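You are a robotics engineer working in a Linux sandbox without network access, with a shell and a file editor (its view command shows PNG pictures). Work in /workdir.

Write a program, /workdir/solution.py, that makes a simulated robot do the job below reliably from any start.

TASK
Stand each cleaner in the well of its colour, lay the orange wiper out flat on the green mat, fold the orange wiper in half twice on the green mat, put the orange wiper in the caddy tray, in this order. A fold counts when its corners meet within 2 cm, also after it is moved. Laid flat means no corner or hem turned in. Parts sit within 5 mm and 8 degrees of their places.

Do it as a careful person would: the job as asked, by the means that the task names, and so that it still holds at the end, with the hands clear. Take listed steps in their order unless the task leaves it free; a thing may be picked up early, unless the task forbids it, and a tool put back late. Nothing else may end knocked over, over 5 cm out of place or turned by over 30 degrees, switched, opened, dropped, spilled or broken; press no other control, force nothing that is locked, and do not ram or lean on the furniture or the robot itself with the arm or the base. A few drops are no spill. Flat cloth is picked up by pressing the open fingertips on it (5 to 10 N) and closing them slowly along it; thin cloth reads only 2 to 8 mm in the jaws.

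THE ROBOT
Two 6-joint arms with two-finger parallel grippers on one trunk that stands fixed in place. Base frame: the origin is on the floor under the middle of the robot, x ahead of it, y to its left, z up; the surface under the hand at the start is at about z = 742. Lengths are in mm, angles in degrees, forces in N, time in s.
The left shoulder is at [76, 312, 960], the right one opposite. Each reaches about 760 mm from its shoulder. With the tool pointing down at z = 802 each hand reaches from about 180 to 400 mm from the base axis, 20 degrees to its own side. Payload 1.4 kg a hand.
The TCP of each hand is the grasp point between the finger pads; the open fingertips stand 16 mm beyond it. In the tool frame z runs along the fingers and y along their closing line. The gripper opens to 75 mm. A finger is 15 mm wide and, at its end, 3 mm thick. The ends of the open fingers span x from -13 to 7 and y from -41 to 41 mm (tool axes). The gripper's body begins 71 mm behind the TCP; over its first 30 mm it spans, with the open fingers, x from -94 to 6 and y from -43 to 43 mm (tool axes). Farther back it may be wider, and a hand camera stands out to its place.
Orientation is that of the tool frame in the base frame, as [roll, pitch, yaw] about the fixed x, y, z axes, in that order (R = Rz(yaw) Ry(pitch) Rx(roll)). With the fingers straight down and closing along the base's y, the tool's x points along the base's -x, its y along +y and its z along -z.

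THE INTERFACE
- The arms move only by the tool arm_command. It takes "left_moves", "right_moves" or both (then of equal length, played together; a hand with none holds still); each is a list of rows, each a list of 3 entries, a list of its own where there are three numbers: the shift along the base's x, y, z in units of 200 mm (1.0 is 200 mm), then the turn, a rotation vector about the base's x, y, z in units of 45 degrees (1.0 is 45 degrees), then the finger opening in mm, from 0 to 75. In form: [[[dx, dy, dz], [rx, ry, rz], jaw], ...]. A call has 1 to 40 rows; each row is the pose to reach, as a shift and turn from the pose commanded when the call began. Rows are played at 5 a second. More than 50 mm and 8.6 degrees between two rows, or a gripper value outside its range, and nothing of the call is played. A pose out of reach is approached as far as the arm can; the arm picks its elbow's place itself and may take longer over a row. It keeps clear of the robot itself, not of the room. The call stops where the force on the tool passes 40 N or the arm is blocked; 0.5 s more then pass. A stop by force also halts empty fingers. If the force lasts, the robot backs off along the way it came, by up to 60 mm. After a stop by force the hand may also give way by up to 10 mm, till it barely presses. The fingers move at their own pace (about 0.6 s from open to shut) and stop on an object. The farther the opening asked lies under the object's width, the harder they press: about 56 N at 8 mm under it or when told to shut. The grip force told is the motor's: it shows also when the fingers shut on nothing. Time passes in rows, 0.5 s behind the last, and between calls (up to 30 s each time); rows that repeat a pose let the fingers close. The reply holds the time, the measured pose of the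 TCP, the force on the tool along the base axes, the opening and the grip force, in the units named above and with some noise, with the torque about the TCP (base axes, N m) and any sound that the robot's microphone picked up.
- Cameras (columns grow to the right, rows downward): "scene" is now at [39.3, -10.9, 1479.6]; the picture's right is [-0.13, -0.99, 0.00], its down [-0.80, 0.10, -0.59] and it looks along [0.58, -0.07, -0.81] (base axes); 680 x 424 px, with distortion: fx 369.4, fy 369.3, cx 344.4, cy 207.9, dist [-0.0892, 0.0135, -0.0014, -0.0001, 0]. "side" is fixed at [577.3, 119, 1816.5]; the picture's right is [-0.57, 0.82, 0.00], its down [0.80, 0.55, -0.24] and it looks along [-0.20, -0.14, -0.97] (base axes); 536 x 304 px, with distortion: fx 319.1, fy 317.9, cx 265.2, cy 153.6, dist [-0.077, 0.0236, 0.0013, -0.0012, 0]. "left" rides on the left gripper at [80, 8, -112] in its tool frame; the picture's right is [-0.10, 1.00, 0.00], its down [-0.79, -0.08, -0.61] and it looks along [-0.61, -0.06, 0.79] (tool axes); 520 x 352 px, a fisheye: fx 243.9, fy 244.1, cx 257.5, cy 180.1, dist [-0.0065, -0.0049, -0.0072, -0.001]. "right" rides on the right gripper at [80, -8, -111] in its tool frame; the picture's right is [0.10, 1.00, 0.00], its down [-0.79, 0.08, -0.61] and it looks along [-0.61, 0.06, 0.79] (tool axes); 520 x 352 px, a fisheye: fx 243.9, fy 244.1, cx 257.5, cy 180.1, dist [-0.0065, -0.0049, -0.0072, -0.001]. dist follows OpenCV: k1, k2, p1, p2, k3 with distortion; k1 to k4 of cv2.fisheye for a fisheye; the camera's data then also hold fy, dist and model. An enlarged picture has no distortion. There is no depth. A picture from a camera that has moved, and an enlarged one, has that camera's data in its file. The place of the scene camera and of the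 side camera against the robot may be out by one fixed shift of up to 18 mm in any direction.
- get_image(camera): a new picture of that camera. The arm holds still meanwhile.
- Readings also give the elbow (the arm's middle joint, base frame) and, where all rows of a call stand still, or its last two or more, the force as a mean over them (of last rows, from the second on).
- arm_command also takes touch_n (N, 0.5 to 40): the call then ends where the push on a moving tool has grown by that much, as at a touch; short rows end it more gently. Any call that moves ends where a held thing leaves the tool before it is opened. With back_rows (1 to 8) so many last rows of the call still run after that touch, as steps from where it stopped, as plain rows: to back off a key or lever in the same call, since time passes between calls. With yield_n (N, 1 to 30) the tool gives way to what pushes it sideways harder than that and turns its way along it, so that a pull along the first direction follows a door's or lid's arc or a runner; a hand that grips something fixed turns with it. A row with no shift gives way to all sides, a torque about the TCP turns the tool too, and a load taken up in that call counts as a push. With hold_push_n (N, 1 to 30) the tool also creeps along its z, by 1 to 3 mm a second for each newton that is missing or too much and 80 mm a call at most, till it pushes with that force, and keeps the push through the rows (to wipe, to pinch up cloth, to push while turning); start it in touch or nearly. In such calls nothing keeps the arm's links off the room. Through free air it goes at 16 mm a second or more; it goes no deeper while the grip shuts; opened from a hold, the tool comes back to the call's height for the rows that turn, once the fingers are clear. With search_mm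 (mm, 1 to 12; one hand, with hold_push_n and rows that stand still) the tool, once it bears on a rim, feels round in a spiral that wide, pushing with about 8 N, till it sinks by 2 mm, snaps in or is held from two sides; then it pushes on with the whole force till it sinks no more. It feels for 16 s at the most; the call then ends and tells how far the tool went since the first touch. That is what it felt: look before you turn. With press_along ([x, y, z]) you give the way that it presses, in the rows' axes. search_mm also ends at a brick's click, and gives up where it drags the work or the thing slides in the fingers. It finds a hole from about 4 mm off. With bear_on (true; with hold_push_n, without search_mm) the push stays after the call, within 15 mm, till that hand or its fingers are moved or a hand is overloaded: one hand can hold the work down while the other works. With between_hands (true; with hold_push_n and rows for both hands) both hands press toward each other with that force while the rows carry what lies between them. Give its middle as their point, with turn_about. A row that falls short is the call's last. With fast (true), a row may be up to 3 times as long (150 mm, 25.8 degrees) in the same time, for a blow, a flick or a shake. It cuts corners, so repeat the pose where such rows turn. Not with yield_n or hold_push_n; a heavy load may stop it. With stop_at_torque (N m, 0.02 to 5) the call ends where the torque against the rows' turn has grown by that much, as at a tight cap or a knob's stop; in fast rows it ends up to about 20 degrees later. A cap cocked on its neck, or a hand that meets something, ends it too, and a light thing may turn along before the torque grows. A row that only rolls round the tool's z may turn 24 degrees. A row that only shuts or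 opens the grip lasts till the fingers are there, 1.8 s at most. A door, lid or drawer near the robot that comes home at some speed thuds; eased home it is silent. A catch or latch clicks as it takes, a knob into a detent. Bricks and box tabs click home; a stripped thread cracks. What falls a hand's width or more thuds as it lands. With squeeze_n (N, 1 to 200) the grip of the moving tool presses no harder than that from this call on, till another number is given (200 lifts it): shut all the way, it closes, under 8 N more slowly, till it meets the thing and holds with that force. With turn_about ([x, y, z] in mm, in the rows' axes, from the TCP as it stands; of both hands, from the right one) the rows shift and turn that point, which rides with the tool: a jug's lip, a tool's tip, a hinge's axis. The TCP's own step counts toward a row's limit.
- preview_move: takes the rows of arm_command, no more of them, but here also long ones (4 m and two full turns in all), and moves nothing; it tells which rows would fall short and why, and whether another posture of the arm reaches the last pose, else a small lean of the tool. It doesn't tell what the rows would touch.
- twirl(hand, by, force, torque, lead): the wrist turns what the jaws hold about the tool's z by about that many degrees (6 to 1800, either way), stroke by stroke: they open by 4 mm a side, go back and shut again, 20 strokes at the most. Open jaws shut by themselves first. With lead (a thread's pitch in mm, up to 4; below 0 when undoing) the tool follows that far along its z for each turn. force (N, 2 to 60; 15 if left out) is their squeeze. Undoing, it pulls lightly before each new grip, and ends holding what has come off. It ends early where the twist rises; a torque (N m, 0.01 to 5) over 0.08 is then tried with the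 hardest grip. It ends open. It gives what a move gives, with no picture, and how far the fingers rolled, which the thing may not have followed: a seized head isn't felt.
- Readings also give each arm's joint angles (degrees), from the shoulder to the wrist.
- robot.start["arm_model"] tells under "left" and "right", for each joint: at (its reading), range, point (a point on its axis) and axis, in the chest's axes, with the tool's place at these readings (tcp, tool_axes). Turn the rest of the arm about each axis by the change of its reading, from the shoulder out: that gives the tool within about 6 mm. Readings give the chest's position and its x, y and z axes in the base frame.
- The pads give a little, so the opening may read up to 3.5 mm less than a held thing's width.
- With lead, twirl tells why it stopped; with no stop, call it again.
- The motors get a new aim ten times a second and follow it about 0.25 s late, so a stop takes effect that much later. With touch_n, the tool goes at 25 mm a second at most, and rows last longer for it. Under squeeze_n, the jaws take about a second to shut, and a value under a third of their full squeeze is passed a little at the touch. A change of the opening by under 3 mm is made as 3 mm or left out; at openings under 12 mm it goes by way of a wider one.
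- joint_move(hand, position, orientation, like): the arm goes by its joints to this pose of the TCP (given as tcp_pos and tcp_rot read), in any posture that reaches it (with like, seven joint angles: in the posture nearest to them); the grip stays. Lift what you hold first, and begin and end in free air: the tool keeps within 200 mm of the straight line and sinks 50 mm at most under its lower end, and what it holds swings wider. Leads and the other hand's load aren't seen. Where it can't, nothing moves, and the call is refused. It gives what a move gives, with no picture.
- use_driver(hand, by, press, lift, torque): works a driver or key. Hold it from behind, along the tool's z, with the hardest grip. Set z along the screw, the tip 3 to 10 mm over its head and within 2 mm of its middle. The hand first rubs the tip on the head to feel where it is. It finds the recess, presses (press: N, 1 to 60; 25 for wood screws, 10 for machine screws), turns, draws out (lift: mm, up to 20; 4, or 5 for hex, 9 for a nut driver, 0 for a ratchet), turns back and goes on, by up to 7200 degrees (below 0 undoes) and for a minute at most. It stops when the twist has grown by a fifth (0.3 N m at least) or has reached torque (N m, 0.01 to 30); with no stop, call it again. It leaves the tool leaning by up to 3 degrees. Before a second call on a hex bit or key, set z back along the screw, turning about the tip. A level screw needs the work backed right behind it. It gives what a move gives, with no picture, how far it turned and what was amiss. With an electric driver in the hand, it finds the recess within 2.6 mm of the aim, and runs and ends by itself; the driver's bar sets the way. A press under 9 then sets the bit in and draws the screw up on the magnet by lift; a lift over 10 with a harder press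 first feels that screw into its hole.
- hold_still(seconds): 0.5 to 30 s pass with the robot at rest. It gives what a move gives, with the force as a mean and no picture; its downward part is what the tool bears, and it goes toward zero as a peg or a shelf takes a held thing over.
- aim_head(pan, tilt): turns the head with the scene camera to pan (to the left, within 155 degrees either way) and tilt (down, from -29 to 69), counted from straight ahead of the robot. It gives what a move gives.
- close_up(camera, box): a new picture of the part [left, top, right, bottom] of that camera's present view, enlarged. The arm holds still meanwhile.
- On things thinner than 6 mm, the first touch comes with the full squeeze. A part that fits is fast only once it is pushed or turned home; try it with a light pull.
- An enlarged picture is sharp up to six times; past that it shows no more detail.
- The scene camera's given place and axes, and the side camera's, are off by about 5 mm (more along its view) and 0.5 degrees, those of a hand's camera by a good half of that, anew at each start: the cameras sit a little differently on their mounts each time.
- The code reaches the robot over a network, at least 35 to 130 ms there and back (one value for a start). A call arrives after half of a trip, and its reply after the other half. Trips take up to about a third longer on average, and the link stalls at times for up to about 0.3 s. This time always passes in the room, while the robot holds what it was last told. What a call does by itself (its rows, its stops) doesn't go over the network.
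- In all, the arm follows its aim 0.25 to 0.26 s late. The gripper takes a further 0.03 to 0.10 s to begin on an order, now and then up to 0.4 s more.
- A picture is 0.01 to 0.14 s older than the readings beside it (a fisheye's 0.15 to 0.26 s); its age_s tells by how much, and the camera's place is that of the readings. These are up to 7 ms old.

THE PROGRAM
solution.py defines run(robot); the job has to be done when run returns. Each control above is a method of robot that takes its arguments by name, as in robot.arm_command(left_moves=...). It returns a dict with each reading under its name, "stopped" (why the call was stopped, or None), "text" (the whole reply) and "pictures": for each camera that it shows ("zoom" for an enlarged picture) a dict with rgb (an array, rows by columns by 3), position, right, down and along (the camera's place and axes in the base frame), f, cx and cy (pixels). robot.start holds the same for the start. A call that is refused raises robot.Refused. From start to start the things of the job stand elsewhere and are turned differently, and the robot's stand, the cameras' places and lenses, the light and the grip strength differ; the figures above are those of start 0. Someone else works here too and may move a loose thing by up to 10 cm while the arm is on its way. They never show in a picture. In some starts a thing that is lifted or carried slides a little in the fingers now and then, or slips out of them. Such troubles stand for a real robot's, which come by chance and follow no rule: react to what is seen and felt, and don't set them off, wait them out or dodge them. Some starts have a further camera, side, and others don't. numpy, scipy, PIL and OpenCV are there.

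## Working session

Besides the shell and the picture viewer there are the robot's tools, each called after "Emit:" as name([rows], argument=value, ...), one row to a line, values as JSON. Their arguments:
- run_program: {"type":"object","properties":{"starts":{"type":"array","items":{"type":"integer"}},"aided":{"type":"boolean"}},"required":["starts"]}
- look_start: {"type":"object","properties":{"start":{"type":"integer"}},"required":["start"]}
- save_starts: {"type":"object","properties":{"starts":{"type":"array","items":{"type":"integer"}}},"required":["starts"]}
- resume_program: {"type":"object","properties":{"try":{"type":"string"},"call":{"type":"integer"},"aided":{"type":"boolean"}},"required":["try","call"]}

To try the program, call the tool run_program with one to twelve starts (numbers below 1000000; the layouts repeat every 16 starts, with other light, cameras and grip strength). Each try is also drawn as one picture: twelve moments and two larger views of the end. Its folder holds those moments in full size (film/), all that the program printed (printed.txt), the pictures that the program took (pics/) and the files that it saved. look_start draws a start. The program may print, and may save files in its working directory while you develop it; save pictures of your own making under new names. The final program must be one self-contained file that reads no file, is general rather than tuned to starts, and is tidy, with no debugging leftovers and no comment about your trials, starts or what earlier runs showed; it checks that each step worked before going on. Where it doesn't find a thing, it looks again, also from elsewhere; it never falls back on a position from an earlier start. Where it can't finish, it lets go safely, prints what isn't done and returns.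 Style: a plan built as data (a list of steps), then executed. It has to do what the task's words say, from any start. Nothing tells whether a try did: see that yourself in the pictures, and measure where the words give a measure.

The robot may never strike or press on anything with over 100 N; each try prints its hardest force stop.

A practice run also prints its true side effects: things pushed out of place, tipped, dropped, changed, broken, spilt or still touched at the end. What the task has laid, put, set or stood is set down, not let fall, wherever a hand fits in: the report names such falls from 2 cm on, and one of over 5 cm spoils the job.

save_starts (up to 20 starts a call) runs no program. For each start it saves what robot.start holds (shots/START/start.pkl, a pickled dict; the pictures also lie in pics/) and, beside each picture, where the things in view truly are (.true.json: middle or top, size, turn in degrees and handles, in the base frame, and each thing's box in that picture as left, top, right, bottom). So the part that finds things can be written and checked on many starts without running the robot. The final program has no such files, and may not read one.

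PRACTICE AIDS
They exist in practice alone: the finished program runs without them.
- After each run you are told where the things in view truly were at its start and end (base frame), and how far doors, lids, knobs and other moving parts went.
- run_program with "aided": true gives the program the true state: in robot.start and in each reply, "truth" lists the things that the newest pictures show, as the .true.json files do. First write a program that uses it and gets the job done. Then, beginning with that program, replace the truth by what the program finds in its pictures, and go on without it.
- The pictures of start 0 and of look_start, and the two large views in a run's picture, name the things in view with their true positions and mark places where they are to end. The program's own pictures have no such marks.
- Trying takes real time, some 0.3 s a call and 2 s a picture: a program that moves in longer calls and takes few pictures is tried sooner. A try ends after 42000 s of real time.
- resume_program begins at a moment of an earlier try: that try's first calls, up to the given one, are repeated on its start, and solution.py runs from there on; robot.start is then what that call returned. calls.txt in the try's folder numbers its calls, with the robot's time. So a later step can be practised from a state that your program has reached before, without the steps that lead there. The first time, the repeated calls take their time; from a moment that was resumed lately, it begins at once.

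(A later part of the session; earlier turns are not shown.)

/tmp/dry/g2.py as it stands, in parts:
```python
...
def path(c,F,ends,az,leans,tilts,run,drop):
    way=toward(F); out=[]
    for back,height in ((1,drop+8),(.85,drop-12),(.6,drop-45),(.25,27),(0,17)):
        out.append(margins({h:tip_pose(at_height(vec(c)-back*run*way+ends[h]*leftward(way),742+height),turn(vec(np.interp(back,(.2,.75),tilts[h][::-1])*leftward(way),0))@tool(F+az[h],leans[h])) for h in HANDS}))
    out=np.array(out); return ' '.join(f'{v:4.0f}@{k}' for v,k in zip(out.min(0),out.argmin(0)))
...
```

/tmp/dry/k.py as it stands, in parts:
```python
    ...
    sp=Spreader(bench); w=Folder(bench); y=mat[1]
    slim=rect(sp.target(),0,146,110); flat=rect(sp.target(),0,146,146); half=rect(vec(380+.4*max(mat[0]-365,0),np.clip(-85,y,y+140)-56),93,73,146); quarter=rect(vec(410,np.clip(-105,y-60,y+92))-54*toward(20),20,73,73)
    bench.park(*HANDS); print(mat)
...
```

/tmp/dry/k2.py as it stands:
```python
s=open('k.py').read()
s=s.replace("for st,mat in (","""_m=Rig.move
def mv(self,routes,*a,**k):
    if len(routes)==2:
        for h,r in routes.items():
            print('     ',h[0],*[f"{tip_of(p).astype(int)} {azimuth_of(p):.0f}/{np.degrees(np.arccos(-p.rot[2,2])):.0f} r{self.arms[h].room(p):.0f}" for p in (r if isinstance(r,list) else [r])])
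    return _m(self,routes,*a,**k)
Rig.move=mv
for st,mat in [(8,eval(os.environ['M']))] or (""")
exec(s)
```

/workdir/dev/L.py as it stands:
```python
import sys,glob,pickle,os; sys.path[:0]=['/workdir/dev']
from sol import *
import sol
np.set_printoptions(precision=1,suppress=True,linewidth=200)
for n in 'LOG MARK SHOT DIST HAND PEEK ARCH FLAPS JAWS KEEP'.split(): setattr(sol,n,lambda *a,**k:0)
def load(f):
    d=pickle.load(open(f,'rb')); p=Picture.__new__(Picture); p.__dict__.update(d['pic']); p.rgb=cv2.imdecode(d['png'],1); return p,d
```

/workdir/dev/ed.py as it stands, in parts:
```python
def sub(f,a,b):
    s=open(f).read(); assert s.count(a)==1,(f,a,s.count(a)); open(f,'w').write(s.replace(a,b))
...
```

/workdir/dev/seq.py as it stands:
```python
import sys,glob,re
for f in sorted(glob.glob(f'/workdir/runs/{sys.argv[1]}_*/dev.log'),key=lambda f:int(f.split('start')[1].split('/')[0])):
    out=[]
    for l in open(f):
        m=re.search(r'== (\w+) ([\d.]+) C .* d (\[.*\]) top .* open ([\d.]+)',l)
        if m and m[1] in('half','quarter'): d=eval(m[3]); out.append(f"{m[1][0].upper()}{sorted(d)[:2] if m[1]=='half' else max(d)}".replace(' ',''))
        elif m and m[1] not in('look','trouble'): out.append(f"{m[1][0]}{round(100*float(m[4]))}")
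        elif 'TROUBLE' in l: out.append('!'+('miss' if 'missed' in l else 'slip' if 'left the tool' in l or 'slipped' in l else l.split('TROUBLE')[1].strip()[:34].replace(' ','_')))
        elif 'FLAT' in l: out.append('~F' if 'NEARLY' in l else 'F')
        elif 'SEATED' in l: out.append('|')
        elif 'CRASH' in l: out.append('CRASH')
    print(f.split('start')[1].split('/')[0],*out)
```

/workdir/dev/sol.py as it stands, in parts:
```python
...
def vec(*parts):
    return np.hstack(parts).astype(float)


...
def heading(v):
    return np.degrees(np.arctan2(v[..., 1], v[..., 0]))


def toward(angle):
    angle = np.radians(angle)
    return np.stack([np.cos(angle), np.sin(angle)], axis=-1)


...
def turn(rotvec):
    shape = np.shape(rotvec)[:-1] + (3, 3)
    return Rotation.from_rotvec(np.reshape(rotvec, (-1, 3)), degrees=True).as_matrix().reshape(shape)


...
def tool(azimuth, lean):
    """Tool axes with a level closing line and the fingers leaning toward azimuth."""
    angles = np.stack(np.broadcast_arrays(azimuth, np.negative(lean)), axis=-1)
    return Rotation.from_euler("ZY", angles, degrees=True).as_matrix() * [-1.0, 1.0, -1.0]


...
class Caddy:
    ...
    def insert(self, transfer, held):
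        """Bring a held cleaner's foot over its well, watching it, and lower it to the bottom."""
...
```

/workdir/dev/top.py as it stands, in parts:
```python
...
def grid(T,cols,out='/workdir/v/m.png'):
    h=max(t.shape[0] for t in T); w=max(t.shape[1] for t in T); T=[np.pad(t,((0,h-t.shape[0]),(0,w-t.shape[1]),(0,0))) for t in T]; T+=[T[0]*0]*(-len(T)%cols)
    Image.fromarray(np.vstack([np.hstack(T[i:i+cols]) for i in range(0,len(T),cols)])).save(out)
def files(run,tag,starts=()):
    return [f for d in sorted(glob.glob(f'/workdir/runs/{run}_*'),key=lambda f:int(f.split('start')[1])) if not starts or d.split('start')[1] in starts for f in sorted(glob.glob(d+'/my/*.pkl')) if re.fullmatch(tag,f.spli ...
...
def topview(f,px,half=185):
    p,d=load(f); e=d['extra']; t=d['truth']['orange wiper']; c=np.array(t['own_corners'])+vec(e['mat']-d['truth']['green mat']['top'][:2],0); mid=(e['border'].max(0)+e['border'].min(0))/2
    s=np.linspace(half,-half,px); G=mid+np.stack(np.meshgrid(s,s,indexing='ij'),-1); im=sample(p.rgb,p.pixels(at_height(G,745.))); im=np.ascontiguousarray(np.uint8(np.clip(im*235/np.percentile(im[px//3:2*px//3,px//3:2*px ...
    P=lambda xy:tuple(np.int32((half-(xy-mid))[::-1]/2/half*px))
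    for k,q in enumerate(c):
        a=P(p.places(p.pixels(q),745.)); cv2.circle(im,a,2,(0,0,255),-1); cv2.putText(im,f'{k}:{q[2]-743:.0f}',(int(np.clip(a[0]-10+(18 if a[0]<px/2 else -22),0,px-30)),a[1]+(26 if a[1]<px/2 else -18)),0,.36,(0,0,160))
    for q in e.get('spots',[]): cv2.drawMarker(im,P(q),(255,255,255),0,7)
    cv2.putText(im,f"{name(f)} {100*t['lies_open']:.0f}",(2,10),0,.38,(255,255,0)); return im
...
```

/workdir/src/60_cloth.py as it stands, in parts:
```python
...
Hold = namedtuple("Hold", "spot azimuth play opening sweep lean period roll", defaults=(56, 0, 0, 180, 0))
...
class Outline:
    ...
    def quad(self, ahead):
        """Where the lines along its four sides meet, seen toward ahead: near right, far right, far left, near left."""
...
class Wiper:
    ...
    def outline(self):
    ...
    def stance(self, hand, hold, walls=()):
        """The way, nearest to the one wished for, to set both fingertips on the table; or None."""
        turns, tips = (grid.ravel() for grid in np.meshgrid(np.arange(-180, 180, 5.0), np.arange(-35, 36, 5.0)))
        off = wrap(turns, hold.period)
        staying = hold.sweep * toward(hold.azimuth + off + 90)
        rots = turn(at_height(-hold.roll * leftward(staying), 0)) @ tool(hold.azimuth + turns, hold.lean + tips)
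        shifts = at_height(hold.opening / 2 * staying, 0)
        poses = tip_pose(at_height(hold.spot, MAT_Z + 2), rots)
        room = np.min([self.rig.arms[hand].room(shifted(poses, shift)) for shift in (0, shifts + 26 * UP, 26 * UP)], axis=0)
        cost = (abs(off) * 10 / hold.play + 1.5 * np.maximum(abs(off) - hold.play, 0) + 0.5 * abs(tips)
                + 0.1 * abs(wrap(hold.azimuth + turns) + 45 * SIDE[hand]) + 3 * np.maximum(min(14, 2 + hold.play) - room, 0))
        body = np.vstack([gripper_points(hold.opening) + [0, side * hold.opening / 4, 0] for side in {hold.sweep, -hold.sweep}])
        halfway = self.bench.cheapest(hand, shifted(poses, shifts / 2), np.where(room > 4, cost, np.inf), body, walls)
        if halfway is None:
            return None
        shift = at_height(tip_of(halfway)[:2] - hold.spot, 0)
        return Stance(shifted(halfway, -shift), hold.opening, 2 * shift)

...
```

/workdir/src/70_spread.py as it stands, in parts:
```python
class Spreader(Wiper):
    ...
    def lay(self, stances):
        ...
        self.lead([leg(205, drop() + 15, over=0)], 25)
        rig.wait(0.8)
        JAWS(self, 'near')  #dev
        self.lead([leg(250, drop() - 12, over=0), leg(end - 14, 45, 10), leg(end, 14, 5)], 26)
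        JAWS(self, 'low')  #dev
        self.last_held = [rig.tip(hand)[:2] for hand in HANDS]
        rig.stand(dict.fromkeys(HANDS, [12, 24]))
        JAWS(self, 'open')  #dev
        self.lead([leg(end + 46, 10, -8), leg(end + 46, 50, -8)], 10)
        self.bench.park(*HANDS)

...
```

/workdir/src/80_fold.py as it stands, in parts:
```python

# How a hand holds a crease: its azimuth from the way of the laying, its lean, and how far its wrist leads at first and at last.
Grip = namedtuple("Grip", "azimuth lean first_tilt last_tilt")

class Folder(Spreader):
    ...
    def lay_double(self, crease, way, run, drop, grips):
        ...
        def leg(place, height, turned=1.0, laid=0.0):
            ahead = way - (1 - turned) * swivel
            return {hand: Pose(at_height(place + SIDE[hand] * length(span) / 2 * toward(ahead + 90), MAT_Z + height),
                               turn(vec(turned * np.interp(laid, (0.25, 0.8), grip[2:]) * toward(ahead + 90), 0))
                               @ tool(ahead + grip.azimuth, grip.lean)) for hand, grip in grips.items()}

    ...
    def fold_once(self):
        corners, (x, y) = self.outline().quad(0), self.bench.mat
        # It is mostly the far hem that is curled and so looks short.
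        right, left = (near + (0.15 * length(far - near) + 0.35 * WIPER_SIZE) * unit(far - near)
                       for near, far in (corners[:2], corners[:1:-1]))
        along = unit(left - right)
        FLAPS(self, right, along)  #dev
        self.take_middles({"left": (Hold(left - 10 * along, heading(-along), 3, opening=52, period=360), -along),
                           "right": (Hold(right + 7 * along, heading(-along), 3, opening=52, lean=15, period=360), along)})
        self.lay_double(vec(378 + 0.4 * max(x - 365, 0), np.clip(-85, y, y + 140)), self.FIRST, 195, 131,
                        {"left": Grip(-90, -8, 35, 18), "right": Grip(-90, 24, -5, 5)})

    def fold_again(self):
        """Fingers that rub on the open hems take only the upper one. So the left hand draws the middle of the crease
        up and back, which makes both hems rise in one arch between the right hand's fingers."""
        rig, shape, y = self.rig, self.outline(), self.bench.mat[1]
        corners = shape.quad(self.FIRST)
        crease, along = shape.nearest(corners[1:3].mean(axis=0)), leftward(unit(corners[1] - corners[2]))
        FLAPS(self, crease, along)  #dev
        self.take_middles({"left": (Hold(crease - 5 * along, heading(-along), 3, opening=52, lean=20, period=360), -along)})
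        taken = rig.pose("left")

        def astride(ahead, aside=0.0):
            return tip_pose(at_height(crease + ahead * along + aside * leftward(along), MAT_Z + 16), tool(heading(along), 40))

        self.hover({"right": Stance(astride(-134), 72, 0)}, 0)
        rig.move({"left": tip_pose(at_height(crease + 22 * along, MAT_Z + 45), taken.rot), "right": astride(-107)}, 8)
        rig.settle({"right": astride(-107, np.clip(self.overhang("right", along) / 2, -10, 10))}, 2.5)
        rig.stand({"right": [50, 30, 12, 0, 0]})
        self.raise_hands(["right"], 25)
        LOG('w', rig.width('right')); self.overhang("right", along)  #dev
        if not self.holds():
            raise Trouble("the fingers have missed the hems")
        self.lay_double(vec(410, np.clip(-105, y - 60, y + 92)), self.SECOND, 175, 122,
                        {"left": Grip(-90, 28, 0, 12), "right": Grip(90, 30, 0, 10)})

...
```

```bash
cd /workdir; python - <<'EOF'
import sys; sys.path.insert(0,'dev')
from ed import *
f='src/80_fold.py'
sub(f,'''# How a hand holds a crease: its azimuth from the way of the laying, its lean, and how far its wrist leads at first and at last.
Grip = namedtuple("Grip", "azimuth lean first_tilt last_tilt")''','''# How a hand holds a crease that it lays down: its azimuth from the way that it goes, and, both at first and at last,
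# its lean and how far its wrist leads.
Grip = namedtuple("Grip", "azimuth leans tilts")''')
sub(f,'''            ahead = way - (1 - turned) * swivel
''','''            ahead, now = way - (1 - turned) * swivel, functools.partial(np.interp, laid, (0.25, 0.8))
''')
sub(f,'''turn(vec(turned * np.interp(laid, (0.25, 0.8), grip[2:]) * toward(ahead + 90), 0))
                               @ tool(ahead + grip.azimuth, grip.lean)) for hand, grip in grips.items()}''','''turn(vec(turned * now(grip.tilts) * toward(ahead + 90), 0))
                               @ tool(ahead + grip.azimuth, now(grip.leans))) for hand, grip in grips.items()}''')
sub(f,'''vec(378 + 0.4 * max(x - 365, 0), np.clip(-85, y, y + 140))''','''vec(378, np.clip(-85, y, y + 140))''')
sub(f,'''{"left": Grip(-90, -8, 35, 18), "right": Grip(-90, 24, -5, 5)}''','''{"left": Grip(-90, (0, -9), (40, 18)), "right": Grip(-90, (27, 23), (-5, 4))}''')
sub(f,'''{"left": Grip(-90, 28, 0, 12), "right": Grip(90, 30, 0, 10)}''','''{"left": Grip(-90, (28, 28), (0, 12)), "right": Grip(90, (30, 30), (0, 10))}''')
sub(f,"corners, (x, y) = self.outline().quad(0), self.bench.mat","corners, y = self.outline().quad(0), self.bench.mat[1]")
sub(f,"Hold(right + 7 * along, heading(-along), 3, opening=52, lean=15, period=360)","Hold(right + 8 * along, heading(-along), 3, opening=52, lean=5, period=360)")
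sub(f,"Hold(crease - 5 * along, heading(-along), 3,","Hold(crease - 5 * along, heading(-along), 8,")
sub('src/60_cloth.py',"+ 0.5 * abs(tips)","+ (0.5 + hold.lean / 12) * abs(tips)")
EOF
./build.sh dev/devtools.py dev/setup.py dev/expQ.py; cd /tmp/dry; sed -i 's/380+.4\*max(mat\[0\]-365,0)/380/' k.py;  V=1 python k.py fold1 fold2| grep -v "tow l\|l \[ 226\|l \[388"; cat k2.py | tail -5 | cut -c1-300
```

```text
(360, -95)
       stance r az 0 lean 5 l az 0 lean -0
       hang l [ 254. -254.  881.] az -11 dir [ -6. -33.] r [ 523. -306.  881.] az -22 dir [ 6. -2.]
       laid l [241. -92. 762.] az 3 dir [-10. -14.] r [515. -78. 762.] az 2 dir [5. 8.]
   fold1 33 s cpu 5 room/clear/gap/limb/tilt [ 10  23  49   7 -36]     
       stance l az 0 lean 20
   fold2 37 s cpu 3 room/clear/gap/limb/tilt [ 10  26  30  53 -40]     
(410, -245)
       stance r az 0 lean 5 l az 0 lean 10
       hang l [ 254. -274.  881.] az -14 dir [ -3. -37.] r [ 523. -326.  881.] az -22 dir [ 6. -2.]
       laid l [ 241. -112.  762.] az 3 dir [-10. -14.] r [515. -98. 762.] az 2 dir [5. 8.]
   fold1 34 s cpu 4 room/clear/gap/limb/tilt [  7  23  50   8 -39]     
       stance l az 0 lean 20
   fold2 37 s cpu 3 room/clear/gap/limb/tilt [  9  21  29  52 -40]     
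(360, -245)
       stance r az 0 lean 5 l az 10 lean 10
       hang l [ 254. -274.  881.] az -14 dir [ -3. -37.] r [ 523. -326.  881.] az -22 dir [ 6. -2.]
       laid l [ 241. -112.  762.] az 3 dir [-10. -14.] r [515. -98. 762.] az 2 dir [5. 8.]
   fold1 33 s cpu 5 room/clear/gap/limb/tilt [  7  21  50   8 -39]     
       stance l az 5 lean 20
   fold2 37 s cpu 4 room/clear/gap/limb/tilt [  9  15  29  52 -40]     
(360, -45)
       stance l az 0 lean -0 r az 0 lean 5
       hang l [ 254. -214.  881.] az -11 dir [ -6. -33.] r [ 523. -266.  881.] az -22 dir [ 6. -2.]
       laid l [241. -52. 762.] az 3 dir [-10. -14.] r [515. -38. 762.] az 12 dir [ 5. 12.]
   fold1 33 s cpu 5 room/clear/gap/limb/tilt [  8  23  47   3 -35]    r[514 -37 761] 
       stance l az 0 lean 20
   fold2 37 s cpu 2 room/clear/gap/limb/tilt [ 10  29  30  55 -40]     
(360, -195)
       stance l az 5 lean -0 r az 0 lean 5
       hang l [ 254. -254.  881.] az -11 dir [ -6. -33.] r [ 523. -306.  881.] az -22 dir [ 6. -2.]
       laid l [241. -92. 762.] az 3 dir [-10. -14.] r [515. -78. 762.] az 2 dir [5. 8.]
   fold1 33 s cpu 5 room/clear/gap/limb/tilt [  7  23  49   7 -36]     
       stance l az 0 lean 20
   fold2 37 s cpu 3 room/clear/gap/limb/tilt [ 10  16  30  53 -40]     
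(410, -145)
       stance l az 0 lean -0 r az 0 lean 5
       hang l [ 254. -254.  881.] az -11 dir [ -6. -33.] r [ 523. -306.  881.] az -22 dir [ 6. -2.]
       laid l [241. -92. 762.] az 3 dir [-10. -14.] r [515. -78. 762.] az 2 dir [5. 8.]
   fold1 33 s cpu 4 room/clear/gap/limb/tilt [ 10  23  49   7 -36]     
       stance l az 0 lean 20
   fold2 37 s cpu 2 room/clear/gap/limb/tilt [ 10  28  30  53 -40]     
            print('     ',h[0],*[f"{tip_of(p).astype(int)} {azimuth_of(p):.0f}/{np.degrees(np.arccos(-p.rot[2,2])):.0f} r{self.arms[h].room(p):.0f}" for p in (r if isinstance(r,list) else [r])])
    return _m(self,routes,*a,**k)
Rig.move=mv
for st,mat in [(8,eval(os.environ['M']))] or (""")
exec(s)
```

```bash
cd /workdir; cd dev; python seq.py 055 | cut -c1-400; python top.py 055 "lay|drag" 0 1 7 230 49 50
```

```text
48 d31 l39 l47 l62 l76 l76 l78 l90 l97 F H[21,21] l50
49 d30 !miss d25 d35 d35 l53 d31 d36 d40 d36 l40 l49 l49 d40 d43
50 d28 d43 l40 d36 d32 l38 d20 d30 l40 d32 l77 l92 l89 !a_move_ended_early:_the_left_hand_ l83
51 d39 l46 l82 l93 l92 l96 F H[4,21] l48 l48 l79 l91
52 d40 d38 l42 l44 l42 l43 l42 l67 l51 l84 l90
53 d39 l55 l68 l80 l74 l95 l93 l92 l92 l95 l91 l92
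54 d51 d43 l77 l92 l65 l96 F H[17,18] l98 l90 l97 l97 F H[30,36] l51
56 d34 l46 l83 l100 F H[11,27] l57 l53 l40 l65 l89 l91 l89
57 d37 d40 l86 !miss !miss d32 l25 d33 l67 l96 F H[6,18] l48 l49 l51
59 d37 l25 l34 l50 l96 l95 l97 l97 F H[2,18] l49 l42 l88
61 d49 d58 l82 !miss l95 l99 F H[1,14] l49 l52 l49 l96 l97 l79
62 d30 d43 l58 l95 l98 F H[5,20] l51 l52 l96 l98 l98 F !a_move_ended_early:_the_left_hand_ l52
28
```

View /workdir/v/m.png

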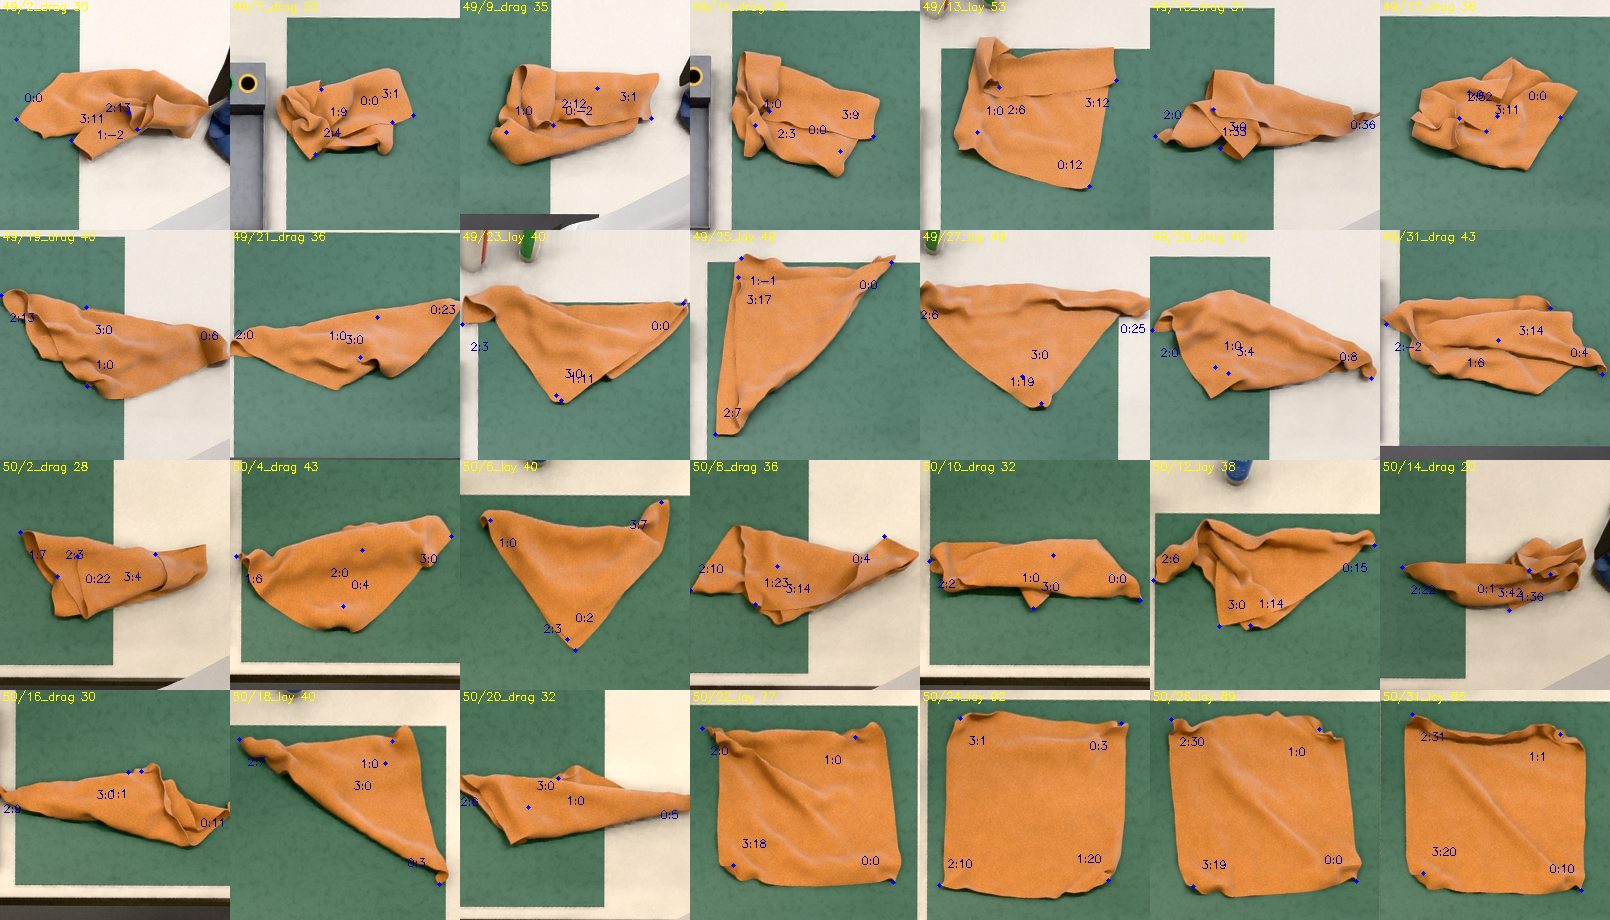

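```bash
cd /workdir/dev; python top.py 055 "look" 0 1 7 230 52 53 >/dev/null; cat > acts.py <<'EOF'
"""acts.py RUN cols px starts : the states before each lay (with grips) and after drags"""
from top import *
a=sys.argv; F=[]; A=files(a[1],'look|lay|drag',a[4:])
for f,g in zip(A,A[1:]):
    if f.endswith('look.pkl') and not g.endswith('look.pkl'): F.append(f)
grid([topview(f,int(a[3])) for f in F],int(a[2])); print(len(F))
EOF
python acts.py 055 8 205 48 52 53
```

```text
33
```

View /workdir/v/m.png

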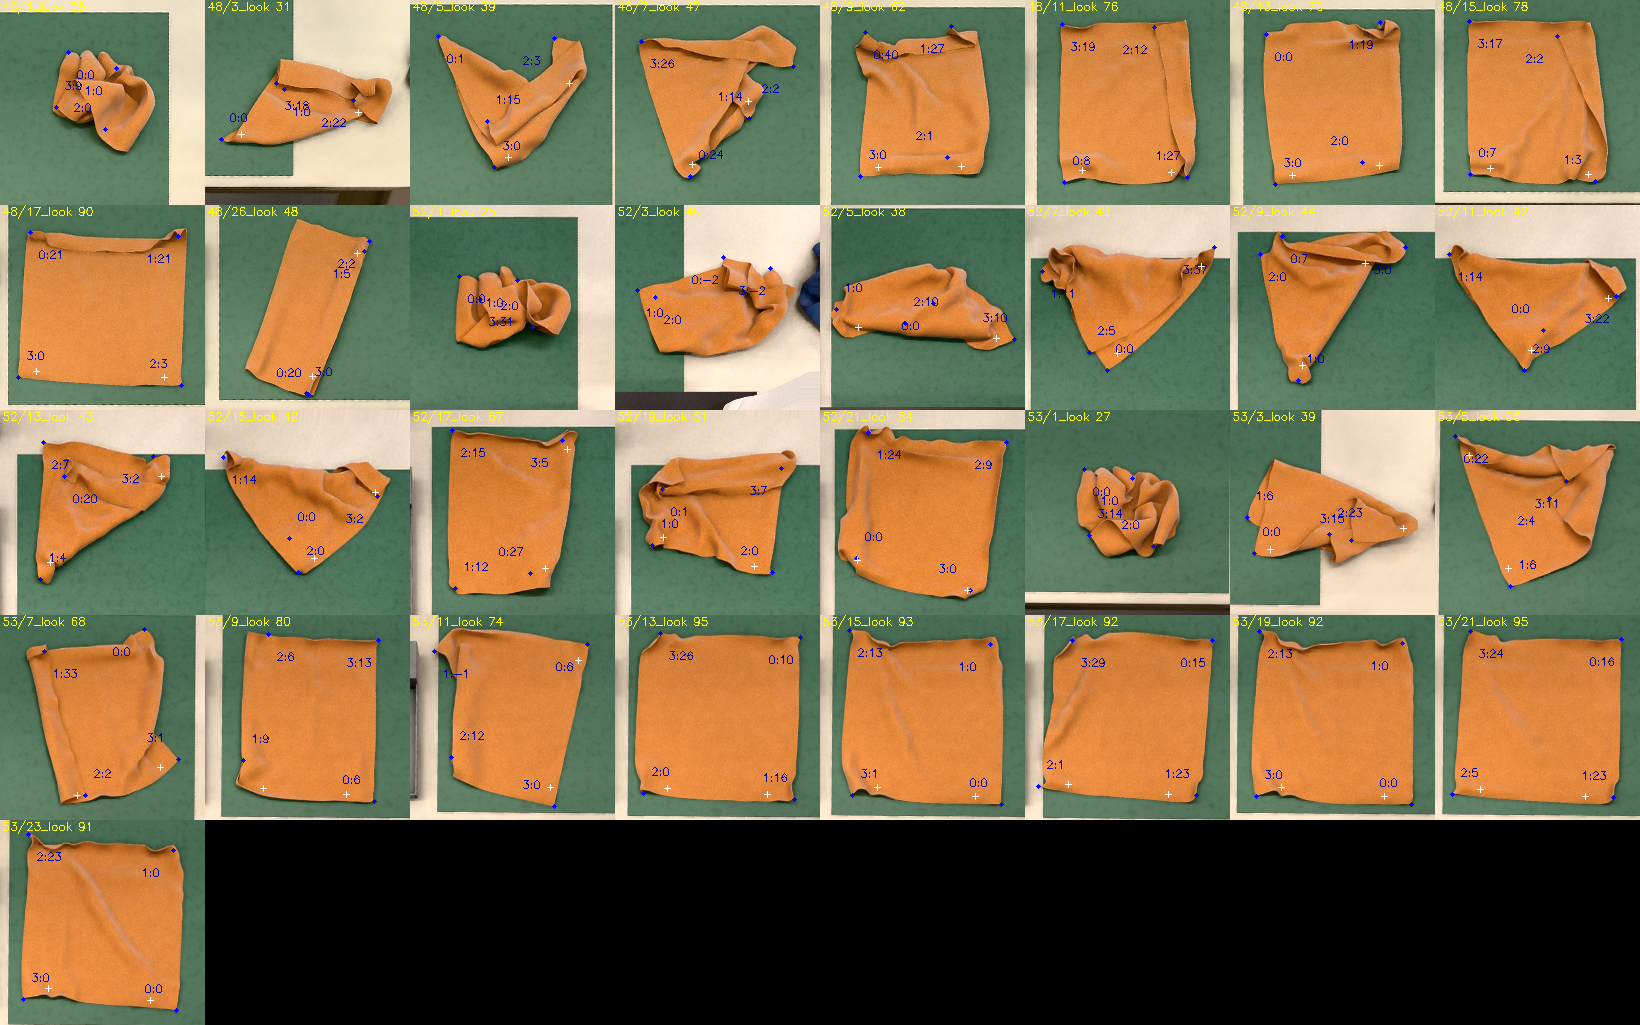

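```bash
cd /tmp/dry; sed -i "s/        self.lead(\[leg(end + 46, 10, -8), leg(end + 46, 50, -8)\], 10)/        self.lead([leg(end + 46, 10, -8), leg(end + 46, 50, -8)], 10)\n        JAWS(self, 'ploughed')  #dev/" /workdir/src/70_spread.py; (cd /workdir; ./build.sh dev/devtools.py dev/setup.py dev/expQ.py); V=1 python k.py lay2 | grep -v "hang l\|open l"
```

```text
(360, -95)
       stance l az 0 lean 0 r az 180 lean 10
       near l [ 205.   -7. 1015.] az -87 dir [ 10. -11.] r [ 205. -232. 1015.] az 86 dir [18. 10.]
       low l [499.  -7. 756.] az -88 dir [ 8. -7.] r [ 499. -233.  756.] az 88 dir [-5. -0.]
       ploughed l [545.  -7. 792.] az -85 dir [ 13. -14.] r [ 545. -233.  792.] az 88 dir [ 8. -0.]
   lay2 32 s cpu 3 room/clear/gap/limb/tilt [  8  24  39   6 -21]     
(410, -245)
       stance l az 0 lean 0 r az 180 lean 5
       near l [ 205. -125. 1015.] az -86 dir [ 13. -16.] r [ 205. -349. 1015.] az 75 dir [28.  5.]
       low l [ 499. -124.  756.] az -98 dir [36. -6.] r [ 499. -349.  756.] az 88 dir [-5.  0.]
       ploughed l [ 545. -124.  792.] az -68 dir [49. -5.] r [ 545. -349.  792.] az 88 dir [8. 0.]
   lay2 34 s cpu 3 room/clear/gap/limb/tilt [  8  13  38   3 -50]     l[ 523 -124  753]
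(360, -245)
       stance l az 0 lean 0 r az 180 lean 5
       near l [ 205. -125. 1015.] az -86 dir [ 13. -16.] r [ 205. -349. 1015.] az 75 dir [28.  5.]
       low l [ 499. -124.  756.] az -96 dir [  6. -32.] r [ 499. -349.  756.] az 88 dir [-5.  0.]
       ploughed l [ 545. -124.  792.] az -80 dir [ 19. -32.] r [ 545. -349.  792.] az 88 dir [8. 0.]
   lay2 33 s cpu 3 room/clear/gap/limb/tilt [  8  17  42   3 -38]     
(360, -45)
       stance l az 0 lean 0 r az 180 lean 15
       near l [ 205.   43. 1015.] az -88 dir [ 6. -8.] r [ 205. -183. 1015.] az 87 dir [ 5. 14.]
       low l [499.  43. 756.] az -88 dir [ 5. -2.] r [ 499. -183.  756.] az 88 dir [-8.  4.]
       ploughed l [545.  43. 792.] az -88 dir [12. -2.] r [ 545. -183.  792.] az 88 dir [3. 1.]
   lay2 32 s cpu 3 room/clear/gap/limb/tilt [  9  24  37  11 -21]     
(360, -195)
       stance l az 0 lean 0 r az 180 lean 5
       near l [ 205.  -74. 1015.] az -87 dir [  5. -14.] r [ 205. -299. 1015.] az 86 dir [28.  5.]
       low l [499. -74. 756.] az -97 dir [  4. -25.] r [ 499. -299.  756.] az 88 dir [-5. -0.]
       ploughed l [545. -74. 792.] az -94 dir [ 21. -17.] r [ 545. -299.  792.] az 88 dir [ 8. -0.]
   lay2 34 s cpu 3 room/clear/gap/limb/tilt [  9  24  45   3 -28]     
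(410, -145)
       stance l az 0 lean 0 r az 180 lean 10
       near l [ 205.  -24. 1015.] az -87 dir [13. -7.] r [ 205. -249. 1015.] az 76 dir [18. 10.]
       low l [499. -24. 756.] az -88 dir [16. -4.] r [ 499. -250.  756.] az 88 dir [-5. -0.]
       ploughed l [545. -24. 792.] az -75 dir [29. -2.] r [ 545. -250.  792.] az 88 dir [ 8. -0.]
   lay2 32 s cpu 3 room/clear/gap/limb/tilt [  9  13  30  10 -29]     
```

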